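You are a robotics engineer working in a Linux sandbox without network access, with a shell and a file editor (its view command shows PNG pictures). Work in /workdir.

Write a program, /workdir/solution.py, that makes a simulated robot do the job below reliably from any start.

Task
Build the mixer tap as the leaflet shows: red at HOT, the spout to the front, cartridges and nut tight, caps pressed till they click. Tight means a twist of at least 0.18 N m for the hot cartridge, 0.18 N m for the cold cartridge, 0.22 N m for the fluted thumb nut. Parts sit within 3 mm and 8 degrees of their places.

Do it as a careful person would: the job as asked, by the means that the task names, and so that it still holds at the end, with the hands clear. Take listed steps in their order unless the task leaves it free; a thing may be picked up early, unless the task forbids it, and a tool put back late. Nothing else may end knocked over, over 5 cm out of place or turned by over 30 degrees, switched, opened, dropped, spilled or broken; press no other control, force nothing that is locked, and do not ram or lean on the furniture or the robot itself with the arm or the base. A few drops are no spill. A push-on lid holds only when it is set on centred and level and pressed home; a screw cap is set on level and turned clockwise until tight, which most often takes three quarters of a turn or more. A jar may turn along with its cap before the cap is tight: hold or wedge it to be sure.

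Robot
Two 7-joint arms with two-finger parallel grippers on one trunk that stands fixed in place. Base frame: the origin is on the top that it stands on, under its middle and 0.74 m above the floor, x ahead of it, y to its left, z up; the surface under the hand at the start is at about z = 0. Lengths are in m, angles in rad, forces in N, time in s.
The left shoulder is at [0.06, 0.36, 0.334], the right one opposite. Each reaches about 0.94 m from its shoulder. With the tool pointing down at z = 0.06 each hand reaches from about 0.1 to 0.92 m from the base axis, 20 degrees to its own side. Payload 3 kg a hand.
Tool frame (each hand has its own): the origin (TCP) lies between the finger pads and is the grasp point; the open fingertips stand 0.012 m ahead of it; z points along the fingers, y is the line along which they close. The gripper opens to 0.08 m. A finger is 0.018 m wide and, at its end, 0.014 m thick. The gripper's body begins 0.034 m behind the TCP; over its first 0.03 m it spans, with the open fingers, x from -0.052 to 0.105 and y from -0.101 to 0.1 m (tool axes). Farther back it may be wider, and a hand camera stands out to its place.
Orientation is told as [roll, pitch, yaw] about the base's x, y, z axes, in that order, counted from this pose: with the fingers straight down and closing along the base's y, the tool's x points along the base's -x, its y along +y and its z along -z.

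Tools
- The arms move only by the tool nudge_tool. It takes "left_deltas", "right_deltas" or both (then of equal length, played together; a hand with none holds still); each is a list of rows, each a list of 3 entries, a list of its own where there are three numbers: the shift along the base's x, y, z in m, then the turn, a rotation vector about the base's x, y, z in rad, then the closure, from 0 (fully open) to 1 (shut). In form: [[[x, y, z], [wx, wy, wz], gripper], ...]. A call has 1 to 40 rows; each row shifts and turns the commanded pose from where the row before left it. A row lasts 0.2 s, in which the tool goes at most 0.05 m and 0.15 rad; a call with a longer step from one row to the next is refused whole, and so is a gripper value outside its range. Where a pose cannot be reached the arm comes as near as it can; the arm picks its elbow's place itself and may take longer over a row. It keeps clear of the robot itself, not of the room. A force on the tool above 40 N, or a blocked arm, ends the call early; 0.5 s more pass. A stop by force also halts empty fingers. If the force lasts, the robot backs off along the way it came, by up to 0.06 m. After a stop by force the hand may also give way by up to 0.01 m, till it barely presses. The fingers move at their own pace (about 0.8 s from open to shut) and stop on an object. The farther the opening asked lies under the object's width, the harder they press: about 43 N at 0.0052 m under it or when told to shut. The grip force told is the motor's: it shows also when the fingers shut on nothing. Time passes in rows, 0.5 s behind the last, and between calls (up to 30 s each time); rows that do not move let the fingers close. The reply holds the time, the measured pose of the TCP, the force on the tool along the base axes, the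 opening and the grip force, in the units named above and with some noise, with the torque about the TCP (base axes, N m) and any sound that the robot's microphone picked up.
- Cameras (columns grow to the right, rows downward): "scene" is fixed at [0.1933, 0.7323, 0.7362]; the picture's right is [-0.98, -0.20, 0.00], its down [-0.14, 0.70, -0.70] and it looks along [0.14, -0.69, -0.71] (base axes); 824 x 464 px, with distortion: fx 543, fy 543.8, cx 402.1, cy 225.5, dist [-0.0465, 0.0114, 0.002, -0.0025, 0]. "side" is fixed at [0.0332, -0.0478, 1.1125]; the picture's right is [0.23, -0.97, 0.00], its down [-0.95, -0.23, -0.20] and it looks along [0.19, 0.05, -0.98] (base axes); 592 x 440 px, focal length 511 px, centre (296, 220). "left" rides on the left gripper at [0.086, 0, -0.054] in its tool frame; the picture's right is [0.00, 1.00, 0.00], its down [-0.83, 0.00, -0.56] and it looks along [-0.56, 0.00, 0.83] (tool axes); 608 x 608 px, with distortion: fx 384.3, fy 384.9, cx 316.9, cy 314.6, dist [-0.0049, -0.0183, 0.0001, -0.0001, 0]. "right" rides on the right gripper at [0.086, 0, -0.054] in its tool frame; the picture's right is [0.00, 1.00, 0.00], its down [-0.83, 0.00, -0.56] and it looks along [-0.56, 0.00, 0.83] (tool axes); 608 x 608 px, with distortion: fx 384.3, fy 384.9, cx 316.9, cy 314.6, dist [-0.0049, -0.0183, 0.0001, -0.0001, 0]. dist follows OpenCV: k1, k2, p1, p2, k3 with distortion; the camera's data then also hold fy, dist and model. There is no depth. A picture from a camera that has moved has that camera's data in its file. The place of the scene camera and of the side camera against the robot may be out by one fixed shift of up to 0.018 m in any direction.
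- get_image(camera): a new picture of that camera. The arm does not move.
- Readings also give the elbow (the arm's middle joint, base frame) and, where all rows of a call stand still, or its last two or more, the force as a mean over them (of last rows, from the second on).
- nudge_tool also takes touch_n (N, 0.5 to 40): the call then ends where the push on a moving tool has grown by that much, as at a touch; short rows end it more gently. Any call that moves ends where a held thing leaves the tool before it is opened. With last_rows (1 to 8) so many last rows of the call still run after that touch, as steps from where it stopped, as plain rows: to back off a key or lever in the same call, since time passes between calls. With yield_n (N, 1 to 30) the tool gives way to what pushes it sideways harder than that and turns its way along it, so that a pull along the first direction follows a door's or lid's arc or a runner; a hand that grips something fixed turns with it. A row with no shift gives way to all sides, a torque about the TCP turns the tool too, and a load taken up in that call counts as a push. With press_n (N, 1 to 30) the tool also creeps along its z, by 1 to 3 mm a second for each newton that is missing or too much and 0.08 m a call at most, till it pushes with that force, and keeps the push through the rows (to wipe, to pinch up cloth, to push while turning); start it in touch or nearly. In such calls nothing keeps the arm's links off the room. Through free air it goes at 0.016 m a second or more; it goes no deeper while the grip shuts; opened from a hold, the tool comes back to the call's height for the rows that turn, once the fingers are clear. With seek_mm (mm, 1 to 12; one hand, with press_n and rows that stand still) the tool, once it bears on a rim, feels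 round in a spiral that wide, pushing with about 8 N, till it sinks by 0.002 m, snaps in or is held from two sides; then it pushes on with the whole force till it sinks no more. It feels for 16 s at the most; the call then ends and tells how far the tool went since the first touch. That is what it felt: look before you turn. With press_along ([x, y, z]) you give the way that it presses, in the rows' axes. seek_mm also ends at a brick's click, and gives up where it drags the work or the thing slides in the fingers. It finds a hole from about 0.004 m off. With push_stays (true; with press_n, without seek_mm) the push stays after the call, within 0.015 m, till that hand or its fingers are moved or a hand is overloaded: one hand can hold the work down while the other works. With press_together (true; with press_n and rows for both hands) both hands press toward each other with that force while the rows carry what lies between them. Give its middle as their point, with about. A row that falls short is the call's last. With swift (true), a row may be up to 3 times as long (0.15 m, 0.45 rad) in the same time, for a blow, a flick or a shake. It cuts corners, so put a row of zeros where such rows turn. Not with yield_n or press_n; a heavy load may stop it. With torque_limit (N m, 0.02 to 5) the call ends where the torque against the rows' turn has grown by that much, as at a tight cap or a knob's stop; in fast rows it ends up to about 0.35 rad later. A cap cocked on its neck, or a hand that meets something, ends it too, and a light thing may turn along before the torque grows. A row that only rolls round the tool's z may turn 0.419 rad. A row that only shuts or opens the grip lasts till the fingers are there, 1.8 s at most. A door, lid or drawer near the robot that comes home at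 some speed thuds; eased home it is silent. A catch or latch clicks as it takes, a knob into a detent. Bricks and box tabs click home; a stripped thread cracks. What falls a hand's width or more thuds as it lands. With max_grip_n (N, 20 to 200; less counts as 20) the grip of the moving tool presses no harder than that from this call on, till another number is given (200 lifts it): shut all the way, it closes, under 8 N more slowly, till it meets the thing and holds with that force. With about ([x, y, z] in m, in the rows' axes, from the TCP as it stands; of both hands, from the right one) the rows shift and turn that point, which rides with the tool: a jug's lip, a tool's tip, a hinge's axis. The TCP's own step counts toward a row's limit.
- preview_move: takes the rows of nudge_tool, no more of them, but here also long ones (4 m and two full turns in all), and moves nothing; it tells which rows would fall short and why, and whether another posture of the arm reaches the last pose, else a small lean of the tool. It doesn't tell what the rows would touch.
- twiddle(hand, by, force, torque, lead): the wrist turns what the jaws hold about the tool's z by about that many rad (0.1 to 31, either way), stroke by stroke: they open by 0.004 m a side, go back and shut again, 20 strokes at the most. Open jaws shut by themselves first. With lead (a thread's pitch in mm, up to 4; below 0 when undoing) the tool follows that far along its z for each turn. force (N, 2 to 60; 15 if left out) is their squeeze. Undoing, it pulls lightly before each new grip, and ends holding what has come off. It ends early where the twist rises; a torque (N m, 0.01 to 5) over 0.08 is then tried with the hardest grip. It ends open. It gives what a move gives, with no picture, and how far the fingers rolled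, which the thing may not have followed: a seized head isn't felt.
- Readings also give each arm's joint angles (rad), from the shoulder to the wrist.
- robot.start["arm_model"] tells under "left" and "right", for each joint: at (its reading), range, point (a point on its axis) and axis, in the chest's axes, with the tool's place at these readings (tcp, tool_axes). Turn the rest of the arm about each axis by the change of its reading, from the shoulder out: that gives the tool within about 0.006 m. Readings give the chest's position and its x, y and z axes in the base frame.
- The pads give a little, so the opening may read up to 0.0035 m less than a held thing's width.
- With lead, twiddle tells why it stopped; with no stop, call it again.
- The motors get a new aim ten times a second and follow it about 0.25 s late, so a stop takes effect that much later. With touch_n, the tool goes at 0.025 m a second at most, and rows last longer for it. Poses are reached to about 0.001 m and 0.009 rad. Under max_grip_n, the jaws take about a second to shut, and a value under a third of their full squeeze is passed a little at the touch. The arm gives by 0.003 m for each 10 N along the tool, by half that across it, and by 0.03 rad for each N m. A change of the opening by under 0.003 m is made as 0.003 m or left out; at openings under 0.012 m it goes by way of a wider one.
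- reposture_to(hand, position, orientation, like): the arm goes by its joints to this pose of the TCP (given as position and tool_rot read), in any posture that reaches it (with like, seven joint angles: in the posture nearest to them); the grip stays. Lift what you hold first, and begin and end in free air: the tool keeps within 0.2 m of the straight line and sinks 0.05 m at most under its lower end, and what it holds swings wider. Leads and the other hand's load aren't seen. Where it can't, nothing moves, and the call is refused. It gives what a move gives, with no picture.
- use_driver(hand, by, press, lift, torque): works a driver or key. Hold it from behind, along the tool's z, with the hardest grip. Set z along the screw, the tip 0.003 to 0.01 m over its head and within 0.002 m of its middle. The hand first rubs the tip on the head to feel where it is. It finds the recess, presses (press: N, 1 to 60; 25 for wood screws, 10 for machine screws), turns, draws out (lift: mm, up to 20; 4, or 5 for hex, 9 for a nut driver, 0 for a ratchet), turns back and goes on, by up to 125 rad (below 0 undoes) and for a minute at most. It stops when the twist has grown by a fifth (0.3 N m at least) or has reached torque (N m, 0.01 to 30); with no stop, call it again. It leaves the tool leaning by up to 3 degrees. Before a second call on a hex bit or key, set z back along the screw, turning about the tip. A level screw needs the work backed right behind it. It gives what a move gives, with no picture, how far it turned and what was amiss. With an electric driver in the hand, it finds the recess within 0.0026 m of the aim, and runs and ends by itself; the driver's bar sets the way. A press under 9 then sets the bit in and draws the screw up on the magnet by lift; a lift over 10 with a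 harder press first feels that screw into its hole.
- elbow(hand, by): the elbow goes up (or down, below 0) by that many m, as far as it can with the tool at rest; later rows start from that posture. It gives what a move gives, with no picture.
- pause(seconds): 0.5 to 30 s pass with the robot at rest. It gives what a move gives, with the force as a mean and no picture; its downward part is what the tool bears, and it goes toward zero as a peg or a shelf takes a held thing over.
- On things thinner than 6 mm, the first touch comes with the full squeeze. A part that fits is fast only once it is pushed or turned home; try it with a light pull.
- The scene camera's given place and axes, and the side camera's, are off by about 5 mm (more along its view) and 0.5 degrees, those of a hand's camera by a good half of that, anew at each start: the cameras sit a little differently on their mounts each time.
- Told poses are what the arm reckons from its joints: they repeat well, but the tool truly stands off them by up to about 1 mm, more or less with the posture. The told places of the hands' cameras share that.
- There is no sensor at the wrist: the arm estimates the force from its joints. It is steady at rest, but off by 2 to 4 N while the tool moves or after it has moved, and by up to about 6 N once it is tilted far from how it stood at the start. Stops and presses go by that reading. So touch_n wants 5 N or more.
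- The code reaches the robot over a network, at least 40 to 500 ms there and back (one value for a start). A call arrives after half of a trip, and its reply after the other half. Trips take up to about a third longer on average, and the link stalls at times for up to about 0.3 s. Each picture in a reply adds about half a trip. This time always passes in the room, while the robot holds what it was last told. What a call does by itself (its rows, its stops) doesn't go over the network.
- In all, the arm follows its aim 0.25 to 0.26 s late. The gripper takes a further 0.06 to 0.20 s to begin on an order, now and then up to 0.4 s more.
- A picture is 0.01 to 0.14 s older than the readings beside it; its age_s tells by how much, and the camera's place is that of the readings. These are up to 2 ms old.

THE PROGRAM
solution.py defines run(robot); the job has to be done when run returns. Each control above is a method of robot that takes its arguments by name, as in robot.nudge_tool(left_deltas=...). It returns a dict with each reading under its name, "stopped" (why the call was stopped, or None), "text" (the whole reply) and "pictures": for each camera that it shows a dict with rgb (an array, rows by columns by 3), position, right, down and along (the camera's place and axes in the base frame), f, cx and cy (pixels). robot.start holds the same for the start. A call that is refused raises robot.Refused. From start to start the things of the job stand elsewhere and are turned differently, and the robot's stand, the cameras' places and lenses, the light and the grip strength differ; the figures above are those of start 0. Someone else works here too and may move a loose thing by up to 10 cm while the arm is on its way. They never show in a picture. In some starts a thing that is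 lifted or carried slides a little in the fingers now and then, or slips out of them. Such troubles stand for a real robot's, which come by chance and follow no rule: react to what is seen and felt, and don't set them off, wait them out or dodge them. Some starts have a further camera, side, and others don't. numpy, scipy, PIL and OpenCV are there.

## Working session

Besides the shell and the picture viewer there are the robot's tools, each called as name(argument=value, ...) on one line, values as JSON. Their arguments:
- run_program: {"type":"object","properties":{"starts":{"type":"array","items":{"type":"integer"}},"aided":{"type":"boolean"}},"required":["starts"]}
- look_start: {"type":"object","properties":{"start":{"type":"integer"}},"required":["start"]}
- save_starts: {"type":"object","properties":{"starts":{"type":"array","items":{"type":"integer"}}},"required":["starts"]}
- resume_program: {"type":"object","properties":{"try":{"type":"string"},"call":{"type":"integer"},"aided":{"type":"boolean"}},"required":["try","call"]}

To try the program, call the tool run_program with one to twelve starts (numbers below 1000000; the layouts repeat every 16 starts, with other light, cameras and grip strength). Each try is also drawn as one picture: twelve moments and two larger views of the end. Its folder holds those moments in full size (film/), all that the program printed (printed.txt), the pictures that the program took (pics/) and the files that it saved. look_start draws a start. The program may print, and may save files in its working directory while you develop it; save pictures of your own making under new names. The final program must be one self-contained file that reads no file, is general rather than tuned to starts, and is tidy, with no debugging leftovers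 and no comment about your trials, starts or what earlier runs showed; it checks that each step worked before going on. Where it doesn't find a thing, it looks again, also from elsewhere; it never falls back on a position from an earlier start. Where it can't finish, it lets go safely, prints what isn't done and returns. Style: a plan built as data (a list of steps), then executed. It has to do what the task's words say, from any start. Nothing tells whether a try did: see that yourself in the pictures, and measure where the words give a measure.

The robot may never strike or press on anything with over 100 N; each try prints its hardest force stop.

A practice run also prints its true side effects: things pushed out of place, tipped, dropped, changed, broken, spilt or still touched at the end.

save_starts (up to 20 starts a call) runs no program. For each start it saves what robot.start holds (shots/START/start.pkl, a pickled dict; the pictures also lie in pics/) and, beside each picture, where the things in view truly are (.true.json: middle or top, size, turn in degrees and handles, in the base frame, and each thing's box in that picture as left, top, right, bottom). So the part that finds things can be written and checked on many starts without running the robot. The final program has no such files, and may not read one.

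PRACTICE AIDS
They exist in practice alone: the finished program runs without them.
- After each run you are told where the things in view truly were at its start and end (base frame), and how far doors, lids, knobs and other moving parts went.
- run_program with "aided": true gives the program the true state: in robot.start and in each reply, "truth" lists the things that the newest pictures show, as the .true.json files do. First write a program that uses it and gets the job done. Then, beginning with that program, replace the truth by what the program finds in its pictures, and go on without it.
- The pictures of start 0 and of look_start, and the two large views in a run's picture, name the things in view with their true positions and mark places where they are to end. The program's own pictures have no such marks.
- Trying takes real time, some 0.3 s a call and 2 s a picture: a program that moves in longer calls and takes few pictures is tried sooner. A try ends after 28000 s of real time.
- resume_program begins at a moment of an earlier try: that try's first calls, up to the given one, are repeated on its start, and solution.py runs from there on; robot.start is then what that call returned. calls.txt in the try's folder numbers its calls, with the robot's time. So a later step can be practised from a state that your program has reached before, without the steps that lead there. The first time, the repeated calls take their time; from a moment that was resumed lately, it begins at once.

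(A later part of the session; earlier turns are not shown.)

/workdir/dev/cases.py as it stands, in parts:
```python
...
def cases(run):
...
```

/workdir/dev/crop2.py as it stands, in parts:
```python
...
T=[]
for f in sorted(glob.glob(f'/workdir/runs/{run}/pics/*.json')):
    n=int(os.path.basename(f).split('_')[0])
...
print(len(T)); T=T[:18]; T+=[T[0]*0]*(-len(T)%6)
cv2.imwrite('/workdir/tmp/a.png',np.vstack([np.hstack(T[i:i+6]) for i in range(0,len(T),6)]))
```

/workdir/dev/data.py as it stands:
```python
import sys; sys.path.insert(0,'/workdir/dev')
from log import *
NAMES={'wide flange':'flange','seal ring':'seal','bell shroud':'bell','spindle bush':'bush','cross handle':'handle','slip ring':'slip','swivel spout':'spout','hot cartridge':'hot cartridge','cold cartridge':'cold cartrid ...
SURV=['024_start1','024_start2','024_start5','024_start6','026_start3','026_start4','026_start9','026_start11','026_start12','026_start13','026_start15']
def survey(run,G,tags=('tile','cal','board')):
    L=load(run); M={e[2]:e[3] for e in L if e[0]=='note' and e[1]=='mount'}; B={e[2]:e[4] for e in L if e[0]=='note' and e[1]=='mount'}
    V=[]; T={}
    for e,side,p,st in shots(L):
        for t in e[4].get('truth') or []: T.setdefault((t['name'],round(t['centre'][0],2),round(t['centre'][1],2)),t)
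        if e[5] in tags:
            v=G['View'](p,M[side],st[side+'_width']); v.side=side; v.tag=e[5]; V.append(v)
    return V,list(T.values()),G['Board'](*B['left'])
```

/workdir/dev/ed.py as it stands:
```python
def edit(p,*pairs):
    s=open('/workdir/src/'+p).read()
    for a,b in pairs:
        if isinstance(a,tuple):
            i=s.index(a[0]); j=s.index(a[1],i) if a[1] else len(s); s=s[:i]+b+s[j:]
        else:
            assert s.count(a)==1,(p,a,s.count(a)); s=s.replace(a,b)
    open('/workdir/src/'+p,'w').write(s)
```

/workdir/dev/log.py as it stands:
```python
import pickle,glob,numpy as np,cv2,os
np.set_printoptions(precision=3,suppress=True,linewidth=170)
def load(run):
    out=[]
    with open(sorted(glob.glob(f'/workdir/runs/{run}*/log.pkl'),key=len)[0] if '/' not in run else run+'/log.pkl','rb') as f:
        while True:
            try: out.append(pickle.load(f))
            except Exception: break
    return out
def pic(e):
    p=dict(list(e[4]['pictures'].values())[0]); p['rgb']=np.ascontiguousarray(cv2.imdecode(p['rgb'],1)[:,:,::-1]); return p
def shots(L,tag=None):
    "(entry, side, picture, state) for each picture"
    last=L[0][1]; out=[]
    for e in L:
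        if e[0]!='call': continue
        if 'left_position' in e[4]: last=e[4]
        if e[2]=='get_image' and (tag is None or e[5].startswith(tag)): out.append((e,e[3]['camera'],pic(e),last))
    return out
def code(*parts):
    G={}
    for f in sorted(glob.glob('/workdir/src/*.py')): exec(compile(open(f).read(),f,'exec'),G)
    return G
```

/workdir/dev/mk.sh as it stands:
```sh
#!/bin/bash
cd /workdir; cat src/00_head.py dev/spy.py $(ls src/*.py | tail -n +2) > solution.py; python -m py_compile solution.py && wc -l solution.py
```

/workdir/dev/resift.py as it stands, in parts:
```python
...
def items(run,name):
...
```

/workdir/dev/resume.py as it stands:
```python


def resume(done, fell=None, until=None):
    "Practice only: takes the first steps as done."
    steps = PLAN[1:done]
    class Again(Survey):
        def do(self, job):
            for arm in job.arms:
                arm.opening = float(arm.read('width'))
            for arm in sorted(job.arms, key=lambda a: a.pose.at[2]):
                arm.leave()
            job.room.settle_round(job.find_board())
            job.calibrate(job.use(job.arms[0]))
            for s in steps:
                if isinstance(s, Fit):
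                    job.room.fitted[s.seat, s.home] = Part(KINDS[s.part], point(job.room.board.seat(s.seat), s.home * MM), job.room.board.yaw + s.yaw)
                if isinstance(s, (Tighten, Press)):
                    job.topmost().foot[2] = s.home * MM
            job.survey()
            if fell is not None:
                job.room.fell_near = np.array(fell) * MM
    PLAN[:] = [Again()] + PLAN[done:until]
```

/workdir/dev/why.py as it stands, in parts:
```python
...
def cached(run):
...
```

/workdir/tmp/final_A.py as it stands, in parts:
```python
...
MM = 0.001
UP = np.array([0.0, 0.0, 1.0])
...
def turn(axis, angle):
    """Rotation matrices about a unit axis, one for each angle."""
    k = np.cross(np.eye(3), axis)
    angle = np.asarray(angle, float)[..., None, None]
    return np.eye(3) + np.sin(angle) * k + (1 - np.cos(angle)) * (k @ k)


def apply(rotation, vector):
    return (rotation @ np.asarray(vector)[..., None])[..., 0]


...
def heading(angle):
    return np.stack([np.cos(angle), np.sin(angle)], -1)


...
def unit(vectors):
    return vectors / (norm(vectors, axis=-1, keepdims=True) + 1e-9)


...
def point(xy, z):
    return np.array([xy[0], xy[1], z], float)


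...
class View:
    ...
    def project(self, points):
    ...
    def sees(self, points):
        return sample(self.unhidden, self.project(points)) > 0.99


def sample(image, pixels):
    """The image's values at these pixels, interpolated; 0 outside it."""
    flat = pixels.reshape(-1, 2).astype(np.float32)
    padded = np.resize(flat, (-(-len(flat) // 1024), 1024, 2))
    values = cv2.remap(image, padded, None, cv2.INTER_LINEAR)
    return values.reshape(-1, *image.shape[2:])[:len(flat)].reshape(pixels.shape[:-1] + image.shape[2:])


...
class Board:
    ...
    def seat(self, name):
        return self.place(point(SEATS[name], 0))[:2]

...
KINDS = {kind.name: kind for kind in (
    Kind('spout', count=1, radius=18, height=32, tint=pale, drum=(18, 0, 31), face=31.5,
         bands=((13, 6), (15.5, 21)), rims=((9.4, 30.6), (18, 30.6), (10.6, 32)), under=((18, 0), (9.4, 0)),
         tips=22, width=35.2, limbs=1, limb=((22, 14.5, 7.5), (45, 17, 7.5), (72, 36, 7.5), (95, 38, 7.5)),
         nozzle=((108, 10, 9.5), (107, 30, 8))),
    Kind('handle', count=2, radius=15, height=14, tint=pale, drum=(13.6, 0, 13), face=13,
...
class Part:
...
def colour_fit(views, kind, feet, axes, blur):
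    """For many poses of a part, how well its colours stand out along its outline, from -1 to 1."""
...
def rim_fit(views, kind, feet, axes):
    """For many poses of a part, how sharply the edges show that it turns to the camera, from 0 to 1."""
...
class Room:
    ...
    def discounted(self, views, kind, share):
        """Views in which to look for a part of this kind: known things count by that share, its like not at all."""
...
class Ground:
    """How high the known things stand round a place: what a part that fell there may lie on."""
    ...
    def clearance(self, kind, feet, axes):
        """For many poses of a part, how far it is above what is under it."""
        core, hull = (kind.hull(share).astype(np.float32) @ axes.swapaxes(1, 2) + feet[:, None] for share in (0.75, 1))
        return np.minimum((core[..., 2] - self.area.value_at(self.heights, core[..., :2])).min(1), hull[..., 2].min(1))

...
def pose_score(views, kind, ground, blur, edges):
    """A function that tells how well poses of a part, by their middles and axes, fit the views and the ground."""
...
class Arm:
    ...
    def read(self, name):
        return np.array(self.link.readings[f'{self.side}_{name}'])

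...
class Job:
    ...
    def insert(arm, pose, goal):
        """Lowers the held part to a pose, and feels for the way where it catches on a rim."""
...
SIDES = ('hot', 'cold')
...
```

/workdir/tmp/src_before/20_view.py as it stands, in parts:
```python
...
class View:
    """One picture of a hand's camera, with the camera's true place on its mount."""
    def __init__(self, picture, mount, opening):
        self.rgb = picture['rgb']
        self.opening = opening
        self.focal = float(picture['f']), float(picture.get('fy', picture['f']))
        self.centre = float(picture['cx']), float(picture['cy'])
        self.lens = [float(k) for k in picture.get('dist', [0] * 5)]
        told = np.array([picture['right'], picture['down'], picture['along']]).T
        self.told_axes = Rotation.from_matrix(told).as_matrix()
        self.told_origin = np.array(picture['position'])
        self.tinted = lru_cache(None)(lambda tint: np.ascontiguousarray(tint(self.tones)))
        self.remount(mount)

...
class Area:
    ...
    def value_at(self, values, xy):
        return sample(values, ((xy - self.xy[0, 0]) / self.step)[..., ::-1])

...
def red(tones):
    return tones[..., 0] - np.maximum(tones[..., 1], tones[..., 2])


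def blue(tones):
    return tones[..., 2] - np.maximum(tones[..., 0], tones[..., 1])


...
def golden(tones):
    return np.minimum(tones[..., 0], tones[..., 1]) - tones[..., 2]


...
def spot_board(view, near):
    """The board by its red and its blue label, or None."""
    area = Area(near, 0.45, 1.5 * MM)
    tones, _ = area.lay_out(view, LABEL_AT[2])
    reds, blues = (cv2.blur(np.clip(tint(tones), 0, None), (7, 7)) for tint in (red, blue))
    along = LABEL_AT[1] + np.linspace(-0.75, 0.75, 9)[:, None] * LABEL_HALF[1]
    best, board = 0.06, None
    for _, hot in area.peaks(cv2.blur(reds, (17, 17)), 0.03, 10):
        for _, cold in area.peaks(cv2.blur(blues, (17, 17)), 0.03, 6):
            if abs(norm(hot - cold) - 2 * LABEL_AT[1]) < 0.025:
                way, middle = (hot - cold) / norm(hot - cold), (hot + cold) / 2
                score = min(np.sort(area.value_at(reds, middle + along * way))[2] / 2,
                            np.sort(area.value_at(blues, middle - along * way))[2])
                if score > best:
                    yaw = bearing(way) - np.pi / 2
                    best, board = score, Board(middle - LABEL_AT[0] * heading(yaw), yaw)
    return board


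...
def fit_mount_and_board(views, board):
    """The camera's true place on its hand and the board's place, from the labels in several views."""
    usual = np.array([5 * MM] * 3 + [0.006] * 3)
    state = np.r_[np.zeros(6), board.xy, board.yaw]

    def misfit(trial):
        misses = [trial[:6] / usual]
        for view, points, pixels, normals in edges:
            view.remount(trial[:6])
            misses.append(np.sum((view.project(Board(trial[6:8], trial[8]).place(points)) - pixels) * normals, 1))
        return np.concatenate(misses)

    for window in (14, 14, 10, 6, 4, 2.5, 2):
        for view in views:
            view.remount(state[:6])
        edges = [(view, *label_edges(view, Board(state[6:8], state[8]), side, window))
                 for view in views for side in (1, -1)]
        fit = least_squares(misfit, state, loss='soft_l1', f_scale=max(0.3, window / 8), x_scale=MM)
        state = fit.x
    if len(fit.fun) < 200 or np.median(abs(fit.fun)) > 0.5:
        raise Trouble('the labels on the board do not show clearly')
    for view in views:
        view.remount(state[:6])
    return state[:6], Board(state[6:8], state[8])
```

```bash
cd /workdir; python dev/notes.py 043_start42 | cut -c1-160 | head -70
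```

```text
13 TROUBLE the labels on the board do not show clearly
25 TROUBLE the labels on the board do not show clearly
37 TROUBLE the labels on the board do not show clearly
51 TROUBLE the labels on the board do not show clearly
65 TROUBLE the labels on the board do not show clearly
77 TROUBLE the labels on the board do not show clearly
138 sift seal 0.54>0.54 [386, -103, 13] t54 | true [442, -162, 15] t90
145 sift seal 0.53>0.57 [535, 44, 15] t66 | true [370, 48, 49] t0
151 sift seal 0.50>0.52 [387, 61, 15] t64 | true [370, 48, 49] t0
157 sift nut 0.66>0.63 [357, 63, 17] t123 
164 sift nut 0.64>0.63 [349, -99, 16] t70 
170 sift nut 0.63>0.47 [354, -45, 16] t90 
176 sift seal 0.56>0.55 [357, -94, 16] t58 | true [442, -162, 15] t90
182 sift seal 0.55>0.54 [360, -108, 12] t40 | true [442, -162, 15] t90
188 sift seal 0.50>0.58 [386, -103, 14] t53 | true [442, -162, 15] t90
194 sift nut 0.65>0.67 [350, -99, 16] t75 
200 sift nut 0.64>0.67 [358, -124, 19] t50 
206 sift nut 0.63>0.47 [354, -45, 16] t90 
229 sift seal 0.42>0.56 [387, 34, 13] t66 | true [370, 48, 49] t0
235 sift seal 0.35>0.55 [391, 36, 14] t60 | true [370, 48, 49] t0
242 sift seal 0.34>0.43 [414, -62, 14] t32 | true [442, -162, 15] t90
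249 sift nut 0.48>0.68 [355, 62, 19] t58 
255 sift nut 0.47>0.66 [385, 63, 17] t44 
264 sift nut 0.42>0.50 [353, -33, 16] t90 
289 sift seal 0.40>0.69 [236, -362, 37] t54 | true [442, -162, 15] t90
295 sift seal 0.34>0.48 [438, -165, 15] t65 | true [442, -162, 15] t90
301 sift nut 0.47>0.59 [349, -32, 21] t72 
308 sift nut 0.44>0.65 [386, 62, 16] t58 
315 sift nut 0.44>0.49 [381, -70, 24] t69 
315 plan seal left [387, -103, 18] yaw -2.9 lean 0.5 ASIDE
323 TROUBLE the hand met something on its way down to the seal
339 sift seal 0.55>0.49 [380, 64, 3] t0 | true [370, 48, 49] t0
345 sift seal 0.52>0.56 [533, 72, 15] t66 | true [370, 48, 49] t0
351 sift seal 0.45>0.51 [387, 59, 16] t56 | true [370, 48, 49] t0
358 sift nut 0.64>0.67 [355, -123, 19] t111 
364 sift nut 0.62>0.46 [352, -30, 16] t90 
371 sift nut 0.60>0.61 [351, 47, 22] t114 
378 sift seal 0.56>0.55 [357, -94, 16] t56 | true [442, -162, 15] t90
384 sift seal 0.55>0.54 [359, -115, 8] t38 | true [442, -162, 15] t90
390 sift seal 0.49>0.37 [377, -129, 3] t0 | true [442, -162, 15] t90
396 sift nut 0.66>0.65 [350, -100, 16] t76 
402 sift nut 0.63>0.68 [368, -127, 16] t58 
408 sift nut 0.61>0.47 [353, -34, 16] t90 
431 sift seal 0.42>0.33 [392, 27, 3] t0 | true [370, 48, 49] t0
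437 sift seal 0.34>0.41 [413, 54, 11] t44 | true [370, 48, 49] t0
443 sift nut 0.49>0.68 [356, 63, 19] t126 
450 sift nut 0.47>0.49 [352, -30, 16] t90 
457 sift nut 0.41>0.47 [340, 51, 16] t90 
482 sift seal 0.41>0.64 [384, 37, 15] t54 | true [370, 48, 49] t0
489 sift seal 0.39>0.66 [256, -372, 13] t86 | true [442, -162, 15] t90
496 sift seal 0.36>0.59 [372, 50, 12] t36 | true [370, 48, 49] t0
496 plan seal left [357, -94, 28] yaw 2.2 lean 0.0 ASIDE
503 TROUBLE the hand met something on its way down to the seal
519 sift seal 0.58>0.56 [382, 39, 16] t43 | true [370, 48, 49] t0
525 sift seal 0.53>0.50 [356, 57, 14] t54 | true [370, 48, 49] t0
532 sift seal 0.48>0.52 [385, -103, 14] t49 | true [442, -162, 15] t90
538 sift seal 0.53>0.53 [354, -103, 14] t47 | true [442, -162, 15] t90
544 sift seal 0.48>0.65 [379, -128, 12] t65 | true [442, -162, 15] t90
550 sift seal 0.48>0.56 [384, -102, 11] t55 | true [442, -162, 15] t90
573 sift seal 0.44>0.49 [390, 33, 9] t42 | true [370, 48, 49] t0
579 sift seal 0.35>0.40 [416, 38, 14] t64 | true [370, 48, 49] t0
604 sift seal 0.43>0.52 [379, 71, 9] t32 | true [370, 48, 49] t0
613 sift seal 0.39>0.69 [235, -361, 39] t44 | true [442, -162, 15] t90
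619 sift seal 0.35>0.32 [418, -91, 3] t0 | true [442, -162, 15] t90
619 plan seal left [379, -125, 18] yaw 4.8 lean 0.0 ASIDE
627 FORCE tile l passed its limit at 40 N (the readings
629 TROUBLE the hand met something on its way down to the seal
645 sift seal 0.67>0.52 [384, 71, 13] t53 | true [370, 48, 49] t0
651 sift seal 0.56>0.62 [386, 69, 8] t20 | true [370, 48, 49] t0
658 sift seal 0.54>0.55 [384, -102, 11] t56 | true [442, -162, 15] t90
```

```bash
cd /workdir && python - <<'E'
import sys; sys.path.insert(0,'dev')
from log import *
L=load('043_start42')
for e in L:
    if e[0]=='note' and e[1]=='mount': print(e[2],np.round(e[3],4),e[4])
ims=[(e[1],pic(e)['rgb']) for e in L if e[0]=='call' and e[2]=='get_image' and e[1]<92]
print([n for n,_ in ims])
sel=ims[:4]+ims[-7:-3]
T=[cv2.putText(cv2.resize(im[:,:,::-1].copy(),(320,320)),str(n),(3,16),0,0.6,(0,255,255),1) for n,im in sel]
cv2.imwrite('tmp/a.png',np.vstack([np.hstack(T[:4]),np.hstack(T[4:])]))
E
```

```text
right [ 0.001  0.001  0.    -0.001 -0.01   0.001] [array([ 0.291, -0.187]), np.float64(-3.1435423590334195)]
left [ 0.    -0.002  0.004 -0.    -0.011 -0.006] [array([ 0.292, -0.186]), np.float64(-3.1454286277105186)]
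[3, 5, 7, 9, 11, 13, 15, 17, 19, 21, 23, 25, 27, 29, 31, 33, 35, 37, 39, 41, 43, 45, 47, 49, 51, 53, 55, 57, 59, 61, 63, 65, 67, 69, 71, 73, 75, 77, 79, 81, 83, 85, 87, 89, 91]
```

View /workdir/tmp/a.png

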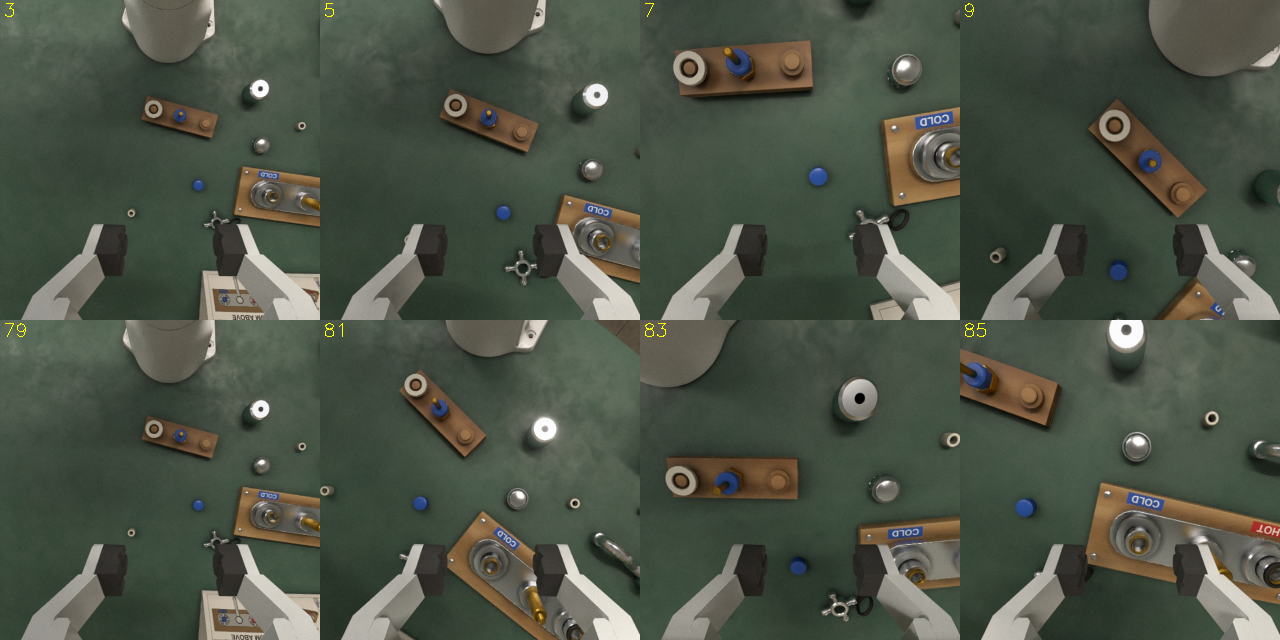

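```bash
cd /workdir && python - <<'E'
import sys; sys.path.insert(0,'dev')
from ed import edit
edit('20_view.py',
("""    reds, blues = (cv2.blur(np.clip(tint(tones), 0, None), (7, 7)) for tint in (red, blue))
""","""    redder_than_wood = red(tones) - np.clip(golden(tones), 0, None)
    reds, blues = (cv2.blur(np.clip(tint, 0, None), (7, 7)) for tint in (redder_than_wood, blue(tones)))
"""),
("""    if len(fit.fun) < 200 or np.median(abs(fit.fun)) > 0.5:
""","""    fewest = min(sum(len(points) for _, points, _, _ in edges[side::2]) for side in (0, 1))
    if fewest < 60 or len(fit.fun) < 200 or np.median(abs(fit.fun)) > 0.5:
"""))
E
cat > tmp/q16.py <<'E'
import sys,glob,os,json,inspect; sys.path.insert(0,'dev')
from log import *
src=''.join(open(f).read() for f in sorted(glob.glob('src/*.py')))
src=src.replace("heading(yaw), yaw)\n    return board","heading(yaw), yaw); S[:]=[np.sort(area.value_at(reds, middle + along * way))[2]/2, np.sort(area.value_at(blues, middle - along * way))[2]]\n    return board").replace("best, board = 0.06, None","best, board = 0.0, None").replace("    if fewest < 60","    S.append(fewest)\n    if fewest < 60")
S=[]; exec(src)
rows=[]
for d in sorted(glob.glob('runs/0[234]*')):
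    run=os.path.basename(d)
    if os.path.exists(d+'/log.pkl'):
        try: L=load(run)
        except Exception: continue
        E=[e for e in L if e[0]=='call' and e[2]=='get_image'][:7]
        if len(E)<7: continue
        P=[pic(e) for e in E if e is E[0] or e[5]=='cal']
    elif run.startswith('042'):
        f=sorted(glob.glob(d+'/pics/*.json'))[4 if os.path.exists(d+'/pics/000_side.json') else 3]; c=json.load(open(f)); c['rgb']=cv2.imread(f[:-4]+'png')[:,:,::-1]; P=[c]
    else: continue
    b=spot_board(View(P[0],np.zeros(6),0.08),np.array(P[0]['position'])+0.44*np.array(P[0]['along']))
    if len(P)>4 and run>'039':
        try: fit_mount_and_board([View(p,np.zeros(6),0.08) for p in P[1:]],b)
        except Trouble: pass
    rows.append((round(float(S[0]),3),round(float(S[1]),3),run,b.xy.round(2).tolist(),round(b.yaw,2),S[2:]))
rows.sort(); print(len(rows)); print(*rows[:12],sep='\n'); print('blue',sorted(r[1] for r in rows)[:8]); print('fewest',sorted(r[5][0] for r in rows if r[5]))
E
OMP_NUM_THREADS=1 timeout 570 python tmp/q16.py
```

```text
Traceback (most recent call last):
  File "/workdir/tmp/q16.py", line 20, in <module>
    try: fit_mount_and_board([View(p,np.zeros(6),0.08) for p in P[1:]],b)
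         ~~~~~~~~~~~~~~~~~~~^^^^^^^^^^^^^^^^^^^^^^^^^^^^^^^^^^^^^^^^^^^^^
  File "<string>", line 446, in fit_mount_and_board
AttributeError: 'NoneType' object has no attribute 'xy'
```

```bash
cd /workdir && sed -i "s|^    if len(P)>4 and run>'039':|    if b is None: print('none',run); continue\n    if len(P)>4 and run>'039':|" tmp/q16.py && OMP_NUM_THREADS=1 timeout 570 python tmp/q16.py
```

```text
none 043_start42
113
(0.104, 0.151, '024_start5', [0.37, 0.16], 0.0, [])
(0.104, 0.157, '041_start5', [0.37, 0.16], 0.0, [235])
(0.105, 0.155, '036_start5', [0.37, 0.16], 0.01, [])
(0.106, 0.152, '030_start5', [0.37, 0.16], 0.01, [])
(0.11, 0.172, '039_start5', [0.37, 0.17], 0.01, [236])
(0.111, 0.17, '029_start5', [0.37, 0.17], 0.01, [])
(0.111, 0.185, '042_start37', [0.37, 0.16], 0.0, [])
(0.112, 0.169, '032_start5', [0.37, 0.17], 0.0, [])
(0.112, 0.173, '039_start14', [0.37, -0.14], 0.0, [200])
(0.112, 0.175, '041_start14', [0.37, -0.14], 0.0, [200])
(0.114, 0.175, '031_start14', [0.37, -0.14], 0.0, [])
(0.114, 0.2, '040_start24', [0.37, 0.12], 0.0, [226])
blue [0.019, 0.028, 0.029, 0.033, 0.037, 0.037, 0.042, 0.044]
fewest [192, 200, 200, 200, 200, 200, 200, 200, 200, 210, 221, 222, 223, 225, 226, 228, 229, 231, 231, 231, 233, 233, 235, 235, 235, 236, 236, 236]
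```

```bash
cd /workdir && sed -i "s|^rows.sort();.*|rows.sort(key=lambda r:r[1]); print(*rows[:16],sep='\\\\n')|; s|and run>'039'|and 0|" tmp/q16.py && OMP_NUM_THREADS=1 timeout 570 python tmp/q16.py
```

```text
none 043_start42
(0.149, 0.019, '029_start0', [0.37, -0.03], -0.01, [])
(0.149, 0.028, '038_start0', [0.37, -0.03], 0.0, [])
(0.152, 0.029, '032_start0', [0.37, -0.03], 0.0, [])
(0.15, 0.033, '027_start0', [0.37, -0.03], 0.0, [])
(0.145, 0.037, '028_start0', [0.37, -0.03], -0.01, [])
(0.145, 0.037, '037_start0', [0.37, -0.03], -0.01, [])
(0.147, 0.042, '030_start0', [0.37, -0.03], 0.0, [])
(0.148, 0.044, '034_start0', [0.37, -0.03], 0.0, [])
(0.115, 0.143, '042_start38', [0.37, -0.24], 0.0, [])
(0.126, 0.143, '042_start39', [0.37, -0.03], 0.0, [])
(0.129, 0.147, '026_start12', [0.37, 0.26], 0.0, [])
(0.104, 0.151, '024_start5', [0.37, 0.16], 0.0, [])
(0.106, 0.152, '030_start5', [0.37, 0.16], 0.01, [])
(0.131, 0.152, '040_start22', [0.37, -0.24], 0.01, [])
(0.125, 0.155, '035_start12', [0.37, 0.26], 0.0, [])
(0.105, 0.155, '036_start5', [0.37, 0.16], 0.01, [])
```

```bash
cd /workdir && bash dev/mk.sh; cat dev/resume.py >> solution.py; echo "resume(5,(380,-100,60),7); TRIES=2" >> solution.py; rm -rf runs/043_start42/pics
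```

```text
2506 solution.py
```

resume_program(try="042_start42", call=145, aided=true)

```text
start 42: the program ran to its end; ended at 738 s after 247 calls; force stops 0; side effects: none; picture: runs/044_start42/film.png
truly, at the start (base frame, m): wide flange middle [0.229, 0.339, 0.005], turned 174.0 degrees; seal ring middle [0.317, 0.31, 0.027], turned -74.0 degrees; bell shroud middle [0.23, 0.2, 0.022], turned 17.0 degrees; spindle bush middle [0.219, -0.057, 0.006], turned 94.0 degrees; cross handle middle [0.152, 0.062, 0.007], turned -163.0 degrees; slip ring middle [0.347, 0.206, 0.027], turned -74.0 degrees; wide flange middle [0.226, -0.486, 0.005], turned -173.0 degrees; seal ring middle [0.244, -0.258, 0.027], turned -97.0 degrees; bell shroud middle [0.168, -0.169, 0.022], turned -162.0 degrees; spindle bush middle [0.455, -0.385, 0.006], turned 38.0 degrees; cross handle middle [0.45, -0.198, 0.007], turned 111.0 degrees; slip ring middle [0.232, -0.365, 0.027], turned -97.0 degrees; swivel spout middle [0.24, 0.067, 0.023], turned -1.0 degrees; hot cartridge middle [0.332, 0.258, 0.034], turned -74.0 degrees; index cap middle [0.409, 0.228, 0.006], turned -35.0 degrees; cold cartridge middle [0.238, -0.311, 0.034], turned -97.0 degrees
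truly, at the end (base frame, m): wide flange middle [0.37, 0.047, 0.029], turned -125.0 degrees; seal ring middle [0.37, 0.048, 0.049], turned -140.0 degrees; bell shroud middle [0.23, 0.2, 0.022], turned 17.0 degrees; spindle bush middle [0.219, -0.057, 0.006], turned 94.0 degrees; cross handle middle [0.152, 0.062, 0.007], turned -163.0 degrees; slip ring middle [0.347, 0.206, 0.027], turned -74.0 degrees; wide flange middle [0.37, -0.109, 0.029], turned -153.0 degrees; seal ring middle [0.442, -0.162, 0.015], turned -46.0 degrees; bell shroud middle [0.168, -0.169, 0.022], turned -162.0 degrees; spindle bush middle [0.455, -0.385, 0.006], turned 38.0 degrees; cross handle middle [0.45, -0.198, 0.007], turned 111.0 degrees; slip ring middle [0.232, -0.365, 0.027], turned -97.0 degrees; swivel spout middle [0.24, 0.067, 0.023], turned -1.0 degrees; hot cartridge middle [0.332, 0.258, 0.034], turned -74.0 degrees; index cap middle [0.409, 0.228, 0.006], turned -35.0 degrees; cold cartridge middle [0.238, -0.311, 0.034], turned -97.0 degrees
While trying to set the seal on the cold seat: the seal is not where it was.
While trying to set the seal on the cold seat: the jaws did not close on the seal as they should.
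Not done: set the seal on the cold seat; centre the seal on the cold seat.
real 469 cpu 92
```

```bash
cd /workdir && python dev/notes.py 044_start42 | cut -c1-130 | head -50; cat dev/evalfall.py; cat dev/why.py | head -40
```

```text
70 sift cold cartridge 0.41>0.87 [238, -312, 34] t0 | true [238, -311, 34] t0
76 sift seal 0.56>0.56 [264, -251, 16] t55 | true [442, -162, 15] t90
82 sift seal 0.53>0.58 [246, -260, 21] t27 | true [442, -162, 15] t90
89 sift seal 0.53>0.57 [539, 7, 14] t66 | true [370, 48, 49] t0
97 sift seal 0.62>0.60 [424, -38, 15] t66 | true [370, 48, 49] t0
103 sift seal 0.59>0.55 [424, -70, 16] t65 | true [442, -162, 15] t90
109 sift seal 0.58>0.49 [425, -117, 14] t66 | true [442, -162, 15] t90
115 felt seal None
134 plan seal left [243, -257, 39] yaw 1.5 lean 0.35 
139 pre seal [243, -257, 24] [247, -256, 24] face -0.01 | true [442, -162, 15] t90
139 TROUBLE the seal is not where it was
158 sift seal 0.97>0.46 [438, -163, 12] t60 | true [442, -162, 15] t90
164 sift seal 0.50>0.53 [264, -252, 17] t54 | true [442, -162, 15] t90
170 sift seal 0.43>0.75 [264, -301, 17] t86 | true [442, -162, 15] t90
176 sift seal 0.42>0.45 [261, -275, 20] t66 | true [442, -162, 15] t90
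200 sift seal 0.34>0.47 [442, -163, 16] t75 | true [442, -162, 15] t90
206 sift seal 0.30>0.52 [264, -252, 18] t57 | true [442, -162, 15] t90
230 sift seal 0.38>0.53 [264, -252, 17] t57 | true [442, -162, 15] t90
236 sift seal 0.32>0.71 [261, -332, 20] t90 | true [442, -162, 15] t90
236 plan seal right [270, -302, 26] yaw 3.0 lean -0.55 ASIDE
244 TROUBLE the jaws did not close on the seal as they should
import sys,time; sys.path.insert(0,'/workdir/dev')
from cases import *
from multiprocessing import Pool
cv2.setNumThreads(1)
G=code(); C=pickle.load(open('/workdir/tmp/cases.pkl','rb'))
def mid(p):
    h=p.foot+p.kind.hull()@p.axes.T
    return (h.min(0)+h.max(0))/2
def one(i):
    f=C[i]; kind=G['KINDS'][f['kind']]; t=f['truth']; t0=time.time()
    room=room_of(G,f); ground=G['Ground'](room,f['foot'],0.22)
    V=views(G,f,'close'); W=views(G,f,'wide')
    found=G['locate'](room.discounted(W[:1]+V[1:] if len(V)==3 else W,kind,0.5),kind,ground); t1=time.time()
    lim=25 if kind.limbs==1 else 12
    s=f"{i:3d} {f['run'][9:]:>2} {f['kind']:14} z{t['foot_top_z'][0]*1e3:3.0f} t{t['tilt']:3d} |"; best=None; D=room.discounted(V,kind,0.9); D2=room.discounted(V,kind,0.5); out=[]
    for p in found[:3]:
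        q=G['inspect'](D,p,ground); e=np.linalg.norm(mid(q)-t['centre'])*1e3
        u=0; q.score=G['pose_score'](D2,kind,ground,0.6,True)(np.float32(q.middle)[None],q.axes[None])[0]
        if e<lim and best is None:
            best=q; dt=np.degrees(q.tilt)-t['tilt']
            if not kind.under: dt=min(dt,180-np.degrees(q.tilt)-t['tilt'],key=abs)
            s+=f" [{p.score:.2f}>{u:.2f}/{q.score:.2f} e{e:4.1f} dt{dt:3.0f}{' BAD' if abs(dt)>10 else ''}]"
        elif e>=lim: s+=f" {p.score:.2f}>{u:.2f}/{q.score:.2f}"; out.append(q.score)
    if best is None: s+=' MISS'
    elif best.score<max(out+[0]): s+=' BEATEN'
    return s, [(p.foot,p.axes,p.score) for p in found], best and (best.foot,best.axes,best.score)
if __name__=='__main__':
    a=sys.argv[1] if len(sys.argv)>1 else ''
    I=[int(x) for x in a.split(',')] if a[:1].isdigit() else [i for i,f in enumerate(C) if f['truth'] and any(k in f['kind'] for k in a.split(','))]
    if len(sys.argv)>2: I=[i for i in I if C[i]['truth']['tilt'] not in(0,180) or C[i]['truth']['foot_top_z'][0]>0.002 or i%4==0]
    I.sort(key=lambda i:C[i]['kind'].split()[-1]); R={}
    with Pool(2) as P:
        for i,(s,found,best) in zip(I,P.imap(one,I)): print(s,flush=True); R[i]=found,best
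    pickle.dump(R,open('/workdir/tmp/evalfall.pkl','wb'))
import sys,pickle,os; sys.path.insert(0,'/workdir/dev')
from plantest import *
import plantest
def cached(run):
    f=f'/workdir/tmp/room_{run}.pkl'
    if not os.path.exists(f):
        job=setup(run); r=job.room
        pickle.dump(((r.board.xy,r.board.yaw),r.leaflet,[(p.kind.name,p.foot,p.yaw,p.score) for p in r.parts],[(k.xy,k.yaw) for k in r.racks],job.link.robot.start),open(f,'wb'))
    b,leaf,parts,racks,start=pickle.load(open(f,'rb')); fk=F(); fk.start=start
    job=Job(fk); B=Board(*b); job.room.settle_round(B); job.room.leaflet=leaf
    for a in job.arms: a.board=B
    job.room.parts=[Part(KINDS[n],*r) for n,*r in parts]; job.room.racks=[Rack(*k) for k in racks]
    return job
def comps(arm,joints,other):
    tcp, axes, _, _ = arm.chain.forward(joints)
    hand = hand_surface(0.06, 0.022) @ axes.T + tcp; links=arm.chain.links(joints)
    trunk = trunk_posts(arm.room.shoulders)
    t, a, _, _ = arm.other.chain.forward(other)
    others = np.vstack([arm.other.chain.links(other), t + np.array([[0, 0.05, -0.05], [0, -0.05, -0.05]]) @ a.T])
    return np.array([gap_to_posts(hand, trunk), gap_to_posts(links[6:], trunk[:2]) - LINK_RADIUS,
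            norm(hand[:, None] - links[None, :5], axis=-1).min() - LINK_RADIUS,
            norm(hand[:, None] - others, axis=-1).min() - LINK_RADIUS - 0.025,
            norm(links[:, None] - others, axis=-1).min() - 2 * LINK_RADIUS - 0.025])
def why(arm,pose,hold,part):
    o=hold.openings()
    if hand_at(pose,o[0])[:,2].min()<0.8*MM: return ' tab'
    if max(arm.room.gap(hand_at(pose,x),passed_round(part)) for x in o)<=0.8*MM: return ' obj'
    q,s=arm.posture(pose)
    if q is None: return '   .'
    g=comps(arm,q,arm.other.resting_joints())
    if arm.gap_of_wrist(q)<0: return ' wri'
    w=approach(arm,pose,o,passed_round(part))
    if g.min()>-0.01 and not w: return ' gat'
    return f"{'TPSHL'[g.argmin()]}{g.min()*1e3:.0f}".rjust(4)
def table(job,part):
    H=list(upright_holds(part,True)); leans=sorted({h.lean for _,_,h in H})
    for arm in job.arms:
        print(arm.side, part.kind.name, (part.foot*1e3).round())
        for i,l in enumerate(leans):
            row=sorted([(wrap(p.yaw),p,h) for _,p,h in H if h.lean==l],key=lambda e:e[0])
```

```bash
cd /workdir && cat > tmp/q17.py <<'E'
import sys; sys.path.insert(0,'dev')
from why import *
import pickle
L=load('044_start42')
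M={e[2]:np.array(e[3]) for e in L if e[0]=='note' and e[1]=='mount'}
B=[Board(*e[4]) for e in L if e[0]=='note' and e[1]=='mount'][-1]
V={}; last=L[0][1]
for e in L:
    if e[0]=='call':
        if 'left_position' in e[4]: last=e[4]
        if e[2]=='get_image' and e[1]>30: c=e[3]['camera']; V[e[1]]=View(pic(e),M[c],last[c+'_width'])
job=cached('040_start26'); room=job.room; room.board=B
room.parts=[p for p in room.parts if p.kind.name not in('flange','seal')]
for s in SIDES: room.fitted[s,24]=Part(KINDS['flange'],point(B.seat(s),0.024))
room.fitted['hot',46]=Part(KINDS['seal'],point(B.seat('hot'),0.046))
k=KINDS['seal']; g=Ground(room,[0.38,-0.1],0.22)
if __name__=='__main__':
  print(list(V)); print([(p.kind.name,(p.foot*1e3).round()) for p in room.parts if p.kind.name=='handle'])
  mid=np.array([0.442,-0.162,0.015]); yaws=np.arange(0,np.pi,0.05)
  A=turn(UP,yaws)@turn([0,1,0],np.pi/2); mids=np.tile(mid,(len(A),1))
  for n,v in V.items():
    if v.sees(mid):
        D=room.discounted([v],k,0.5); s=pose_score(D,k,g,0.6,True)(mids,A); i=s.argmax(); f=(mids-apply(A,k.middle)).astype('f')
        print(n,f'd{norm(v.origin-mid):.2f} yaw {yaws[i]:.2f} s {s[i]:.2f} col',colour_fit(D,k,f,A.astype('f'),0.6*1.8*MM)[i].round(2),colour_fit(D,k,f,A.astype('f'),1.8*MM)[i].round(2),'rim',rim_fit(D,k,f,A.astype('f'))[i].round(2),'clear',(g.clearance(k,f,A.astype('f'))[i]*1e3).round(1),'facing',abs(unit(v.origin-mid)@A[i][:,2]).round(2),'veil',sample(D[0].unhidden,v.project(mid)))
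E
OMP_NUM_THREADS=1 python tmp/q17.py
```

```text
[32, 34, 36, 39, 41, 43, 45, 47, 49, 51, 53, 55, 57, 60, 62, 64, 66, 69, 72, 74, 76, 78, 80, 82, 85, 87, 89, 93, 95, 97, 99, 101, 103, 105, 107, 109, 119, 121, 123, 125, 128, 130, 132, 134, 139, 144, 146, 148, 150, 152, 154, 156, 158, 160, 162, 164, 166, 168, 170, 172, 174, 176, 178, 180, 182, 184, 187, 189, 191, 193, 196, 198, 200, 202, 204, 206, 208, 210, 212, 214, 217, 219, 221, 223, 226, 228, 230, 232, 234, 236]
[('handle', array([ 450., -200.,    0.])), ('handle', array([153.,  61.,   0.]))]
32 d0.44 yaw 0.60 s 0.35 col 0.35 0.43 rim 0.32 clear 0.2 facing 0.28 veil 1.0
34 d0.45 yaw 0.75 s 0.60 col 0.56 0.53 rim 0.47 clear 0.2 facing 0.47 veil 1.0
36 d0.36 yaw 0.65 s 0.21 col 0.1 0.15 rim 0.31 clear 0.2 facing 0.03 veil 1.0
43 d0.27 yaw 0.65 s 0.24 col 0.29 0.31 rim 0.25 clear 0.2 facing 0.18 veil 1.0
45 d0.39 yaw 0.55 s 0.35 col 0.27 0.19 rim 0.36 clear 0.2 facing 0.2 veil 1.0
47 d0.29 yaw 0.70 s 0.37 col 0.51 0.61 rim 0.26 clear 0.2 facing 0.43 veil 1.0
53 d0.45 yaw 0.75 s 0.46 col 0.36 0.4 rim 0.43 clear 0.2 facing 0.46 veil 0.5
60 d0.34 yaw 0.75 s 0.35 col 0.41 0.47 rim 0.3 clear 0.2 facing 0.25 veil 1.0
62 d0.29 yaw 0.75 s 0.26 col 0.21 0.35 rim 0.3 clear 0.2 facing 0.09 veil 1.0
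64 d0.37 yaw 0.85 s 0.31 col 0.19 0.17 rim 0.36 clear 0.2 facing 0.15 veil 1.0
74 d0.30 yaw 1.00 s 0.52 col 0.5 0.56 rim 0.42 clear 0.2 facing 0.63 veil 1.0
80 d0.32 yaw 0.85 s 0.49 col 0.51 0.56 rim 0.38 clear 0.2 facing 0.65 veil 1.0
82 d0.33 yaw 0.75 s 0.62 col 0.72 0.81 rim 0.41 clear 0.2 facing 0.64 veil 1.0
93 d0.22 yaw 0.70 s 0.30 col 0.42 0.46 rim 0.25 clear 0.2 facing 0.22 veil 1.0
95 d0.21 yaw 0.95 s 0.35 col 0.24 0.41 rim 0.38 clear 0.2 facing 0.43 veil 1.0
97 d0.30 yaw 0.85 s 0.55 col 0.51 0.51 rim 0.45 clear 0.2 facing 0.4 veil 0.5
99 d0.21 yaw 0.75 s 0.37 col 0.49 0.55 rim 0.27 clear 0.2 facing 0.29 veil 1.0
101 d0.20 yaw 0.85 s 0.30 col 0.22 0.42 rim 0.34 clear 0.2 facing 0.32 veil 1.0
103 d0.28 yaw 0.85 s 0.52 col 0.46 0.48 rim 0.45 clear 0.2 facing 0.37 veil 0.5
105 d0.22 yaw 0.75 s 0.46 col 0.51 0.51 rim 0.35 clear 0.2 facing 0.43 veil 1.0
107 d0.20 yaw 0.85 s 0.22 col 0.12 0.22 rim 0.31 clear 0.2 facing 0.1 veil 1.0
109 d0.25 yaw 0.75 s 0.40 col 0.36 0.45 rim 0.37 clear 0.2 facing 0.24 veil 0.734375
121 d0.42 yaw 0.70 s 0.33 col 0.35 0.4 rim 0.31 clear 0.2 facing 0.28 veil 1.0
123 d0.43 yaw 0.80 s 0.49 col 0.51 0.44 rim 0.38 clear 0.2 facing 0.34 veil 1.0
125 d0.37 yaw 0.75 s 0.23 col 0.16 0.23 rim 0.3 clear 0.2 facing 0.14 veil 1.0
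148 d0.41 yaw 0.75 s 0.67 col 0.65 0.66 rim 0.5 clear 0.2 facing 0.59 veil 1.0
150 d0.40 yaw 0.80 s 0.71 col 0.67 0.8 rim 0.52 clear 0.2 facing 0.57 veil 1.0
152 d0.40 yaw 0.75 s 0.74 col 0.71 0.91 rim 0.54 clear 0.2 facing 0.54 veil 1.0
154 d0.21 yaw 0.75 s 0.35 col 0.37 0.43 rim 0.31 clear 0.2 facing 0.37 veil 1.0
156 d0.21 yaw 0.60 s 0.30 col 0.3 0.32 rim 0.3 clear 0.2 facing 0.08 veil 1.0
158 d0.21 yaw 0.85 s 0.32 col 0.2 0.29 rim 0.37 clear 0.2 facing 0.32 veil 0.5
162 d0.30 yaw 1.05 s 0.46 col 0.45 0.53 rim 0.39 clear 0.2 facing 0.61 veil 1.0
174 d0.32 yaw 0.85 s 0.65 col 0.63 0.77 rim 0.49 clear 0.2 facing 0.7 veil 1.0
180 d0.42 yaw 0.75 s 0.37 col 0.33 0.33 rim 0.35 clear 0.2 facing 0.3 veil 1.0
182 d0.43 yaw 0.85 s 0.47 col 0.44 0.43 rim 0.41 clear 0.2 facing 0.32 veil 1.0
184 d0.37 yaw 0.75 s 0.29 col 0.22 0.13 rim 0.33 clear 0.2 facing 0.14 veil 1.0
196 d0.22 yaw 0.85 s 0.57 col 0.57 0.64 rim 0.43 clear 0.2 facing 0.5 veil 1.0
198 d0.22 yaw 0.55 s 0.31 col 0.37 0.39 rim 0.28 clear 0.2 facing 0.06 veil 1.0
200 d0.22 yaw 0.85 s 0.26 col 0.18 0.27 rim 0.32 clear 0.2 facing 0.19 veil 1.0
204 d0.30 yaw 0.85 s 0.57 col 0.57 0.69 rim 0.43 clear 0.2 facing 0.66 veil 1.0
212 d0.46 yaw 0.75 s 0.70 col 0.68 0.77 rim 0.51 clear 0.2 facing 0.54 veil 1.0
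214 d0.37 yaw 0.60 s 0.17 col 0.12 0.14 rim 0.25 clear 0.2 facing 0.02 veil 1.0
217 d0.51 yaw 0.90 s 0.31 col 0.12 0.09 rim 0.4 clear 0.2 facing 0.18 veil 1.0
228 d0.30 yaw 0.85 s 0.65 col 0.6 0.72 rim 0.5 clear 0.2 facing 0.66 veil 1.0
```

```bash
cd /workdir && sed -n 1,200p dev/cases.py | grep -n "def \|^[A-Z]" ; python - <<'E'
import pickle
C=pickle.load(open('/workdir/tmp/cases.pkl','rb'))
for k in ('seal','slip ring','flange'):
    print(k,[f['truth']['tilt'] for f in C if f['truth'] and f['kind']==k])
E
OMP_NUM_THREADS=1 timeout 550 python dev/evalfall.py seal > tmp/seal0.txt 2>&1; cut -c1-120 tmp/seal0.txt | sed 's/0.00\///g; s/seal *//'
```

```text
5:def cases(run):
33:    def __init__(s,p,kind=None): s.p=p; s.kind=kind
34:    def posts(s): return s.p
35:def room_of(G,f):
Traceback (most recent call last):
  File "/workdir/dev/evalfall.py", line 5, in <module>
    G=code(); C=pickle.load(open('/workdir/tmp/cases.pkl','rb'))
                            ~~~~^^^^^^^^^^^^^^^^^^^^^^^^^^^^^^^
FileNotFoundError: [Errno 2] No such file or directory: '/workdir/tmp/cases.pkl'Traceback (most recent call last):
  File "<stdin>", line 2, in <module>
FileNotFoundError: [Errno 2] No such file or directory: '/workdir/tmp/cases.pkl'
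```

```bash
cd /workdir && cat dev/cases.py; ls -la tmp/*.pkl | head; ls dev
```

```text
"Fall cases with the room as it was known."
import sys; sys.path.insert(0,'/workdir/dev')
from falls import *
from data import NAMES
def cases(run):
    L=load(run); first={}
    for e in L:
        if e[0]=='note' and e[1]=='plan': break
        if e[0]=='call':
            for t in e[4].get('truth') or []: first.setdefault((t['name'],round(t['centre'][0],2),round(t['centre'][1],2)),t)
    T=list(first.values()); racks=[]
    for c in T:
        if 'cartridge' in c['name']:
            s=min((t for t in T if t['name']=='seal ring'),key=lambda t:np.linalg.norm(np.subtract(t['centre'],c['centre'])))
            d=np.subtract(s['centre'],c['centre']); racks.append((np.array(c['centre'][:2]),np.arctan2(d[1],d[0])))
    model=L[0][1]['arm_model']; out=[]
    from data import survey
    G=code(); V,_,B=survey(run,G); V=V[:20]; room=G['Room']((-1,1),None); room.settle_round(B); room.leaflet=room.leaflet+[0.1,0]; room.shoulders=[np.array(model[s]['point'][1])+L[0][1]['chest position'] for s in('left','right')]
    room.take_stock([v for v in V if v.tag=='tile'],G['Area']([0.33,B.xy[1]],(0.36,0.66),1.5e-3),{k:k.count for k in G['KINDS'].values()})
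    known={p.kind.name:(p.foot,p.yaw) for p in room.parts if p.kind.name in('nut','blue cap','spout')}
    leaflet=G['find_leaflet']([v for v in V if v.tag=='tile'],B); print(run,list(known))
    for f in falls(run):
        f['racks']=racks; f['shoulders']=[np.array(model[s]['point'][1])+L[0][1]['chest position'] for s in('left','right')]
        f['others']=list({(t['name'],tuple(np.round(t['centre'],2))):t for s,e,w in f['wide'] for t in e[4]['truth'] if t['name'] in NAMES and not(f['truth'] and t['name']==f['truth']['name'] and np.linalg.norm(np.subtract(t['centre'],f['truth']['centre']))<0.004)}.values())
        f['leaflet']=leaflet
        if f['kind'] in known: known.pop(f['kind'])
        f['known']=dict(known)
        if f['kind']=='nut':
            ground=G['Ground'](room_of(G,f),f['foot'],0.22); p=G['locate']([v.veiled([s for t in room_of(G,f).parts for s in t.posts()],0) for v in views(G,f,'wide')],G['KINDS']['nut'],ground)[0]; known['nut']=(p.middle*[1,1,0],0)
        out.append(f)
    return out
class Blob:
    def __init__(s,p,kind=None): s.p=p; s.kind=kind
    def posts(s): return s.p
def room_of(G,f):
    r=G['Room']((-1,1),None); r.settle_round(G['Board'](*f['B']['left'])); r.leaflet=f['leaflet']; r.shoulders=f['shoulders']
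    r.racks=[G['Rack'](*k) for k in f['racks']]
    for t in f['others']:
        if 'spout' in t['name']:
            if 'spout' not in f['known']: r.parts.append(Blob([G['post'](t['centre'],0.07,0.001)]))
        else: r.parts.append(Blob([G['post'](t['centre'],min(max(t['size'][:2])/2,0.026),t['foot_top_z'][1])],G['KINDS'].get(NAMES[t['name']])))
    r.parts+=[G['Part'](G['KINDS'][k],*v) for k,v in f['known'].items()]
    return r
if __name__=='__main__':
    C=[f for run in RUNS for f in cases(run)]
    for f in C:
        f.pop('seen')
        for k in('wide','close'): f[k]=[(s,(0,0,0,0,{'pictures':e[4]['pictures']}),w) for s,e,w in f[k]]
    pickle.dump(C,open('/workdir/tmp/cases.pkl','wb')); print(len(C))
-rw-r--r-- 1 agent agent   24369 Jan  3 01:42 tmp/evalall.pkl
-rw-r--r-- 1 agent agent   14945 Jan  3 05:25 tmp/evalfall.pkl
-rw-r--r-- 1 agent agent 7149426 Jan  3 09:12 tmp/log.pkl
-rw-r--r-- 1 agent agent    7689 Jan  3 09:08 tmp/room_039_start2.pkl
-rw-r--r-- 1 agent agent    7208 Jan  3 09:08 tmp/room_039_start5.pkl
-rw-r--r-- 1 agent agent    7761 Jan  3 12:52 tmp/room_040_start26.pkl
-rw-r--r-- 1 agent agent    6977 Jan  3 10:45 tmp/room_041_start1.pkl
-rw-r--r-- 1 agent agent   11921 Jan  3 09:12 tmp/snap_039_start12_377.pkl
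-rw-r--r-- 1 agent agent   11902 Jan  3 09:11 tmp/snap_039_start5_298.pkl
ba.py
base.py
cases.py
crop.py
crop2.py
data.py
drop_job.py
e1.py
e2.py
e3.py
e4.py
e5.py
e6.py
e7.py
e8.py
ed.py
edges.py
evalfall.py
fake.py
falls.py
final.py
handfit.py
held.py
hough.py
inject.py
kin.py
lay.py
log.py
man.py
man2.py
mk.sh
mont.py
notes.py
offseal.py
planfall.py
plantest.py
probe_job.py
re1.py
replay.py
resift.py
resume.py
same.py
show.py
show.sh
sifts.py
slips.py
spy.py
st0.py
survey_job.py
trouble.py
truth.py
vis.py
visfall.py
why.py
```

```bash
cd /workdir && grep -n "RUNS" dev/falls.py | head -3; OMP_NUM_THREADS=1 timeout 570 python dev/cases.py 2>&1 | tail -3; ls -la tmp/cases.pkl
```

```text
22:RUNS=['031_start%d'%i for i in (1,3,4,6,7,8,10,14)]
    with open(sorted(glob.glob(f'/workdir/runs/{run}*/log.pkl'),key=len)[0] if '/' not in run else run+'/log.pkl','rb') as f:
              ~~~~~~~~~~~~~~~~~~~~~~~~~~~~~~~~~~~~~~~~~~~~~~~~~~~~~~~~~~^^^
IndexError: list index out of rangels: cannot access 'tmp/cases.pkl': No such file or directory
```

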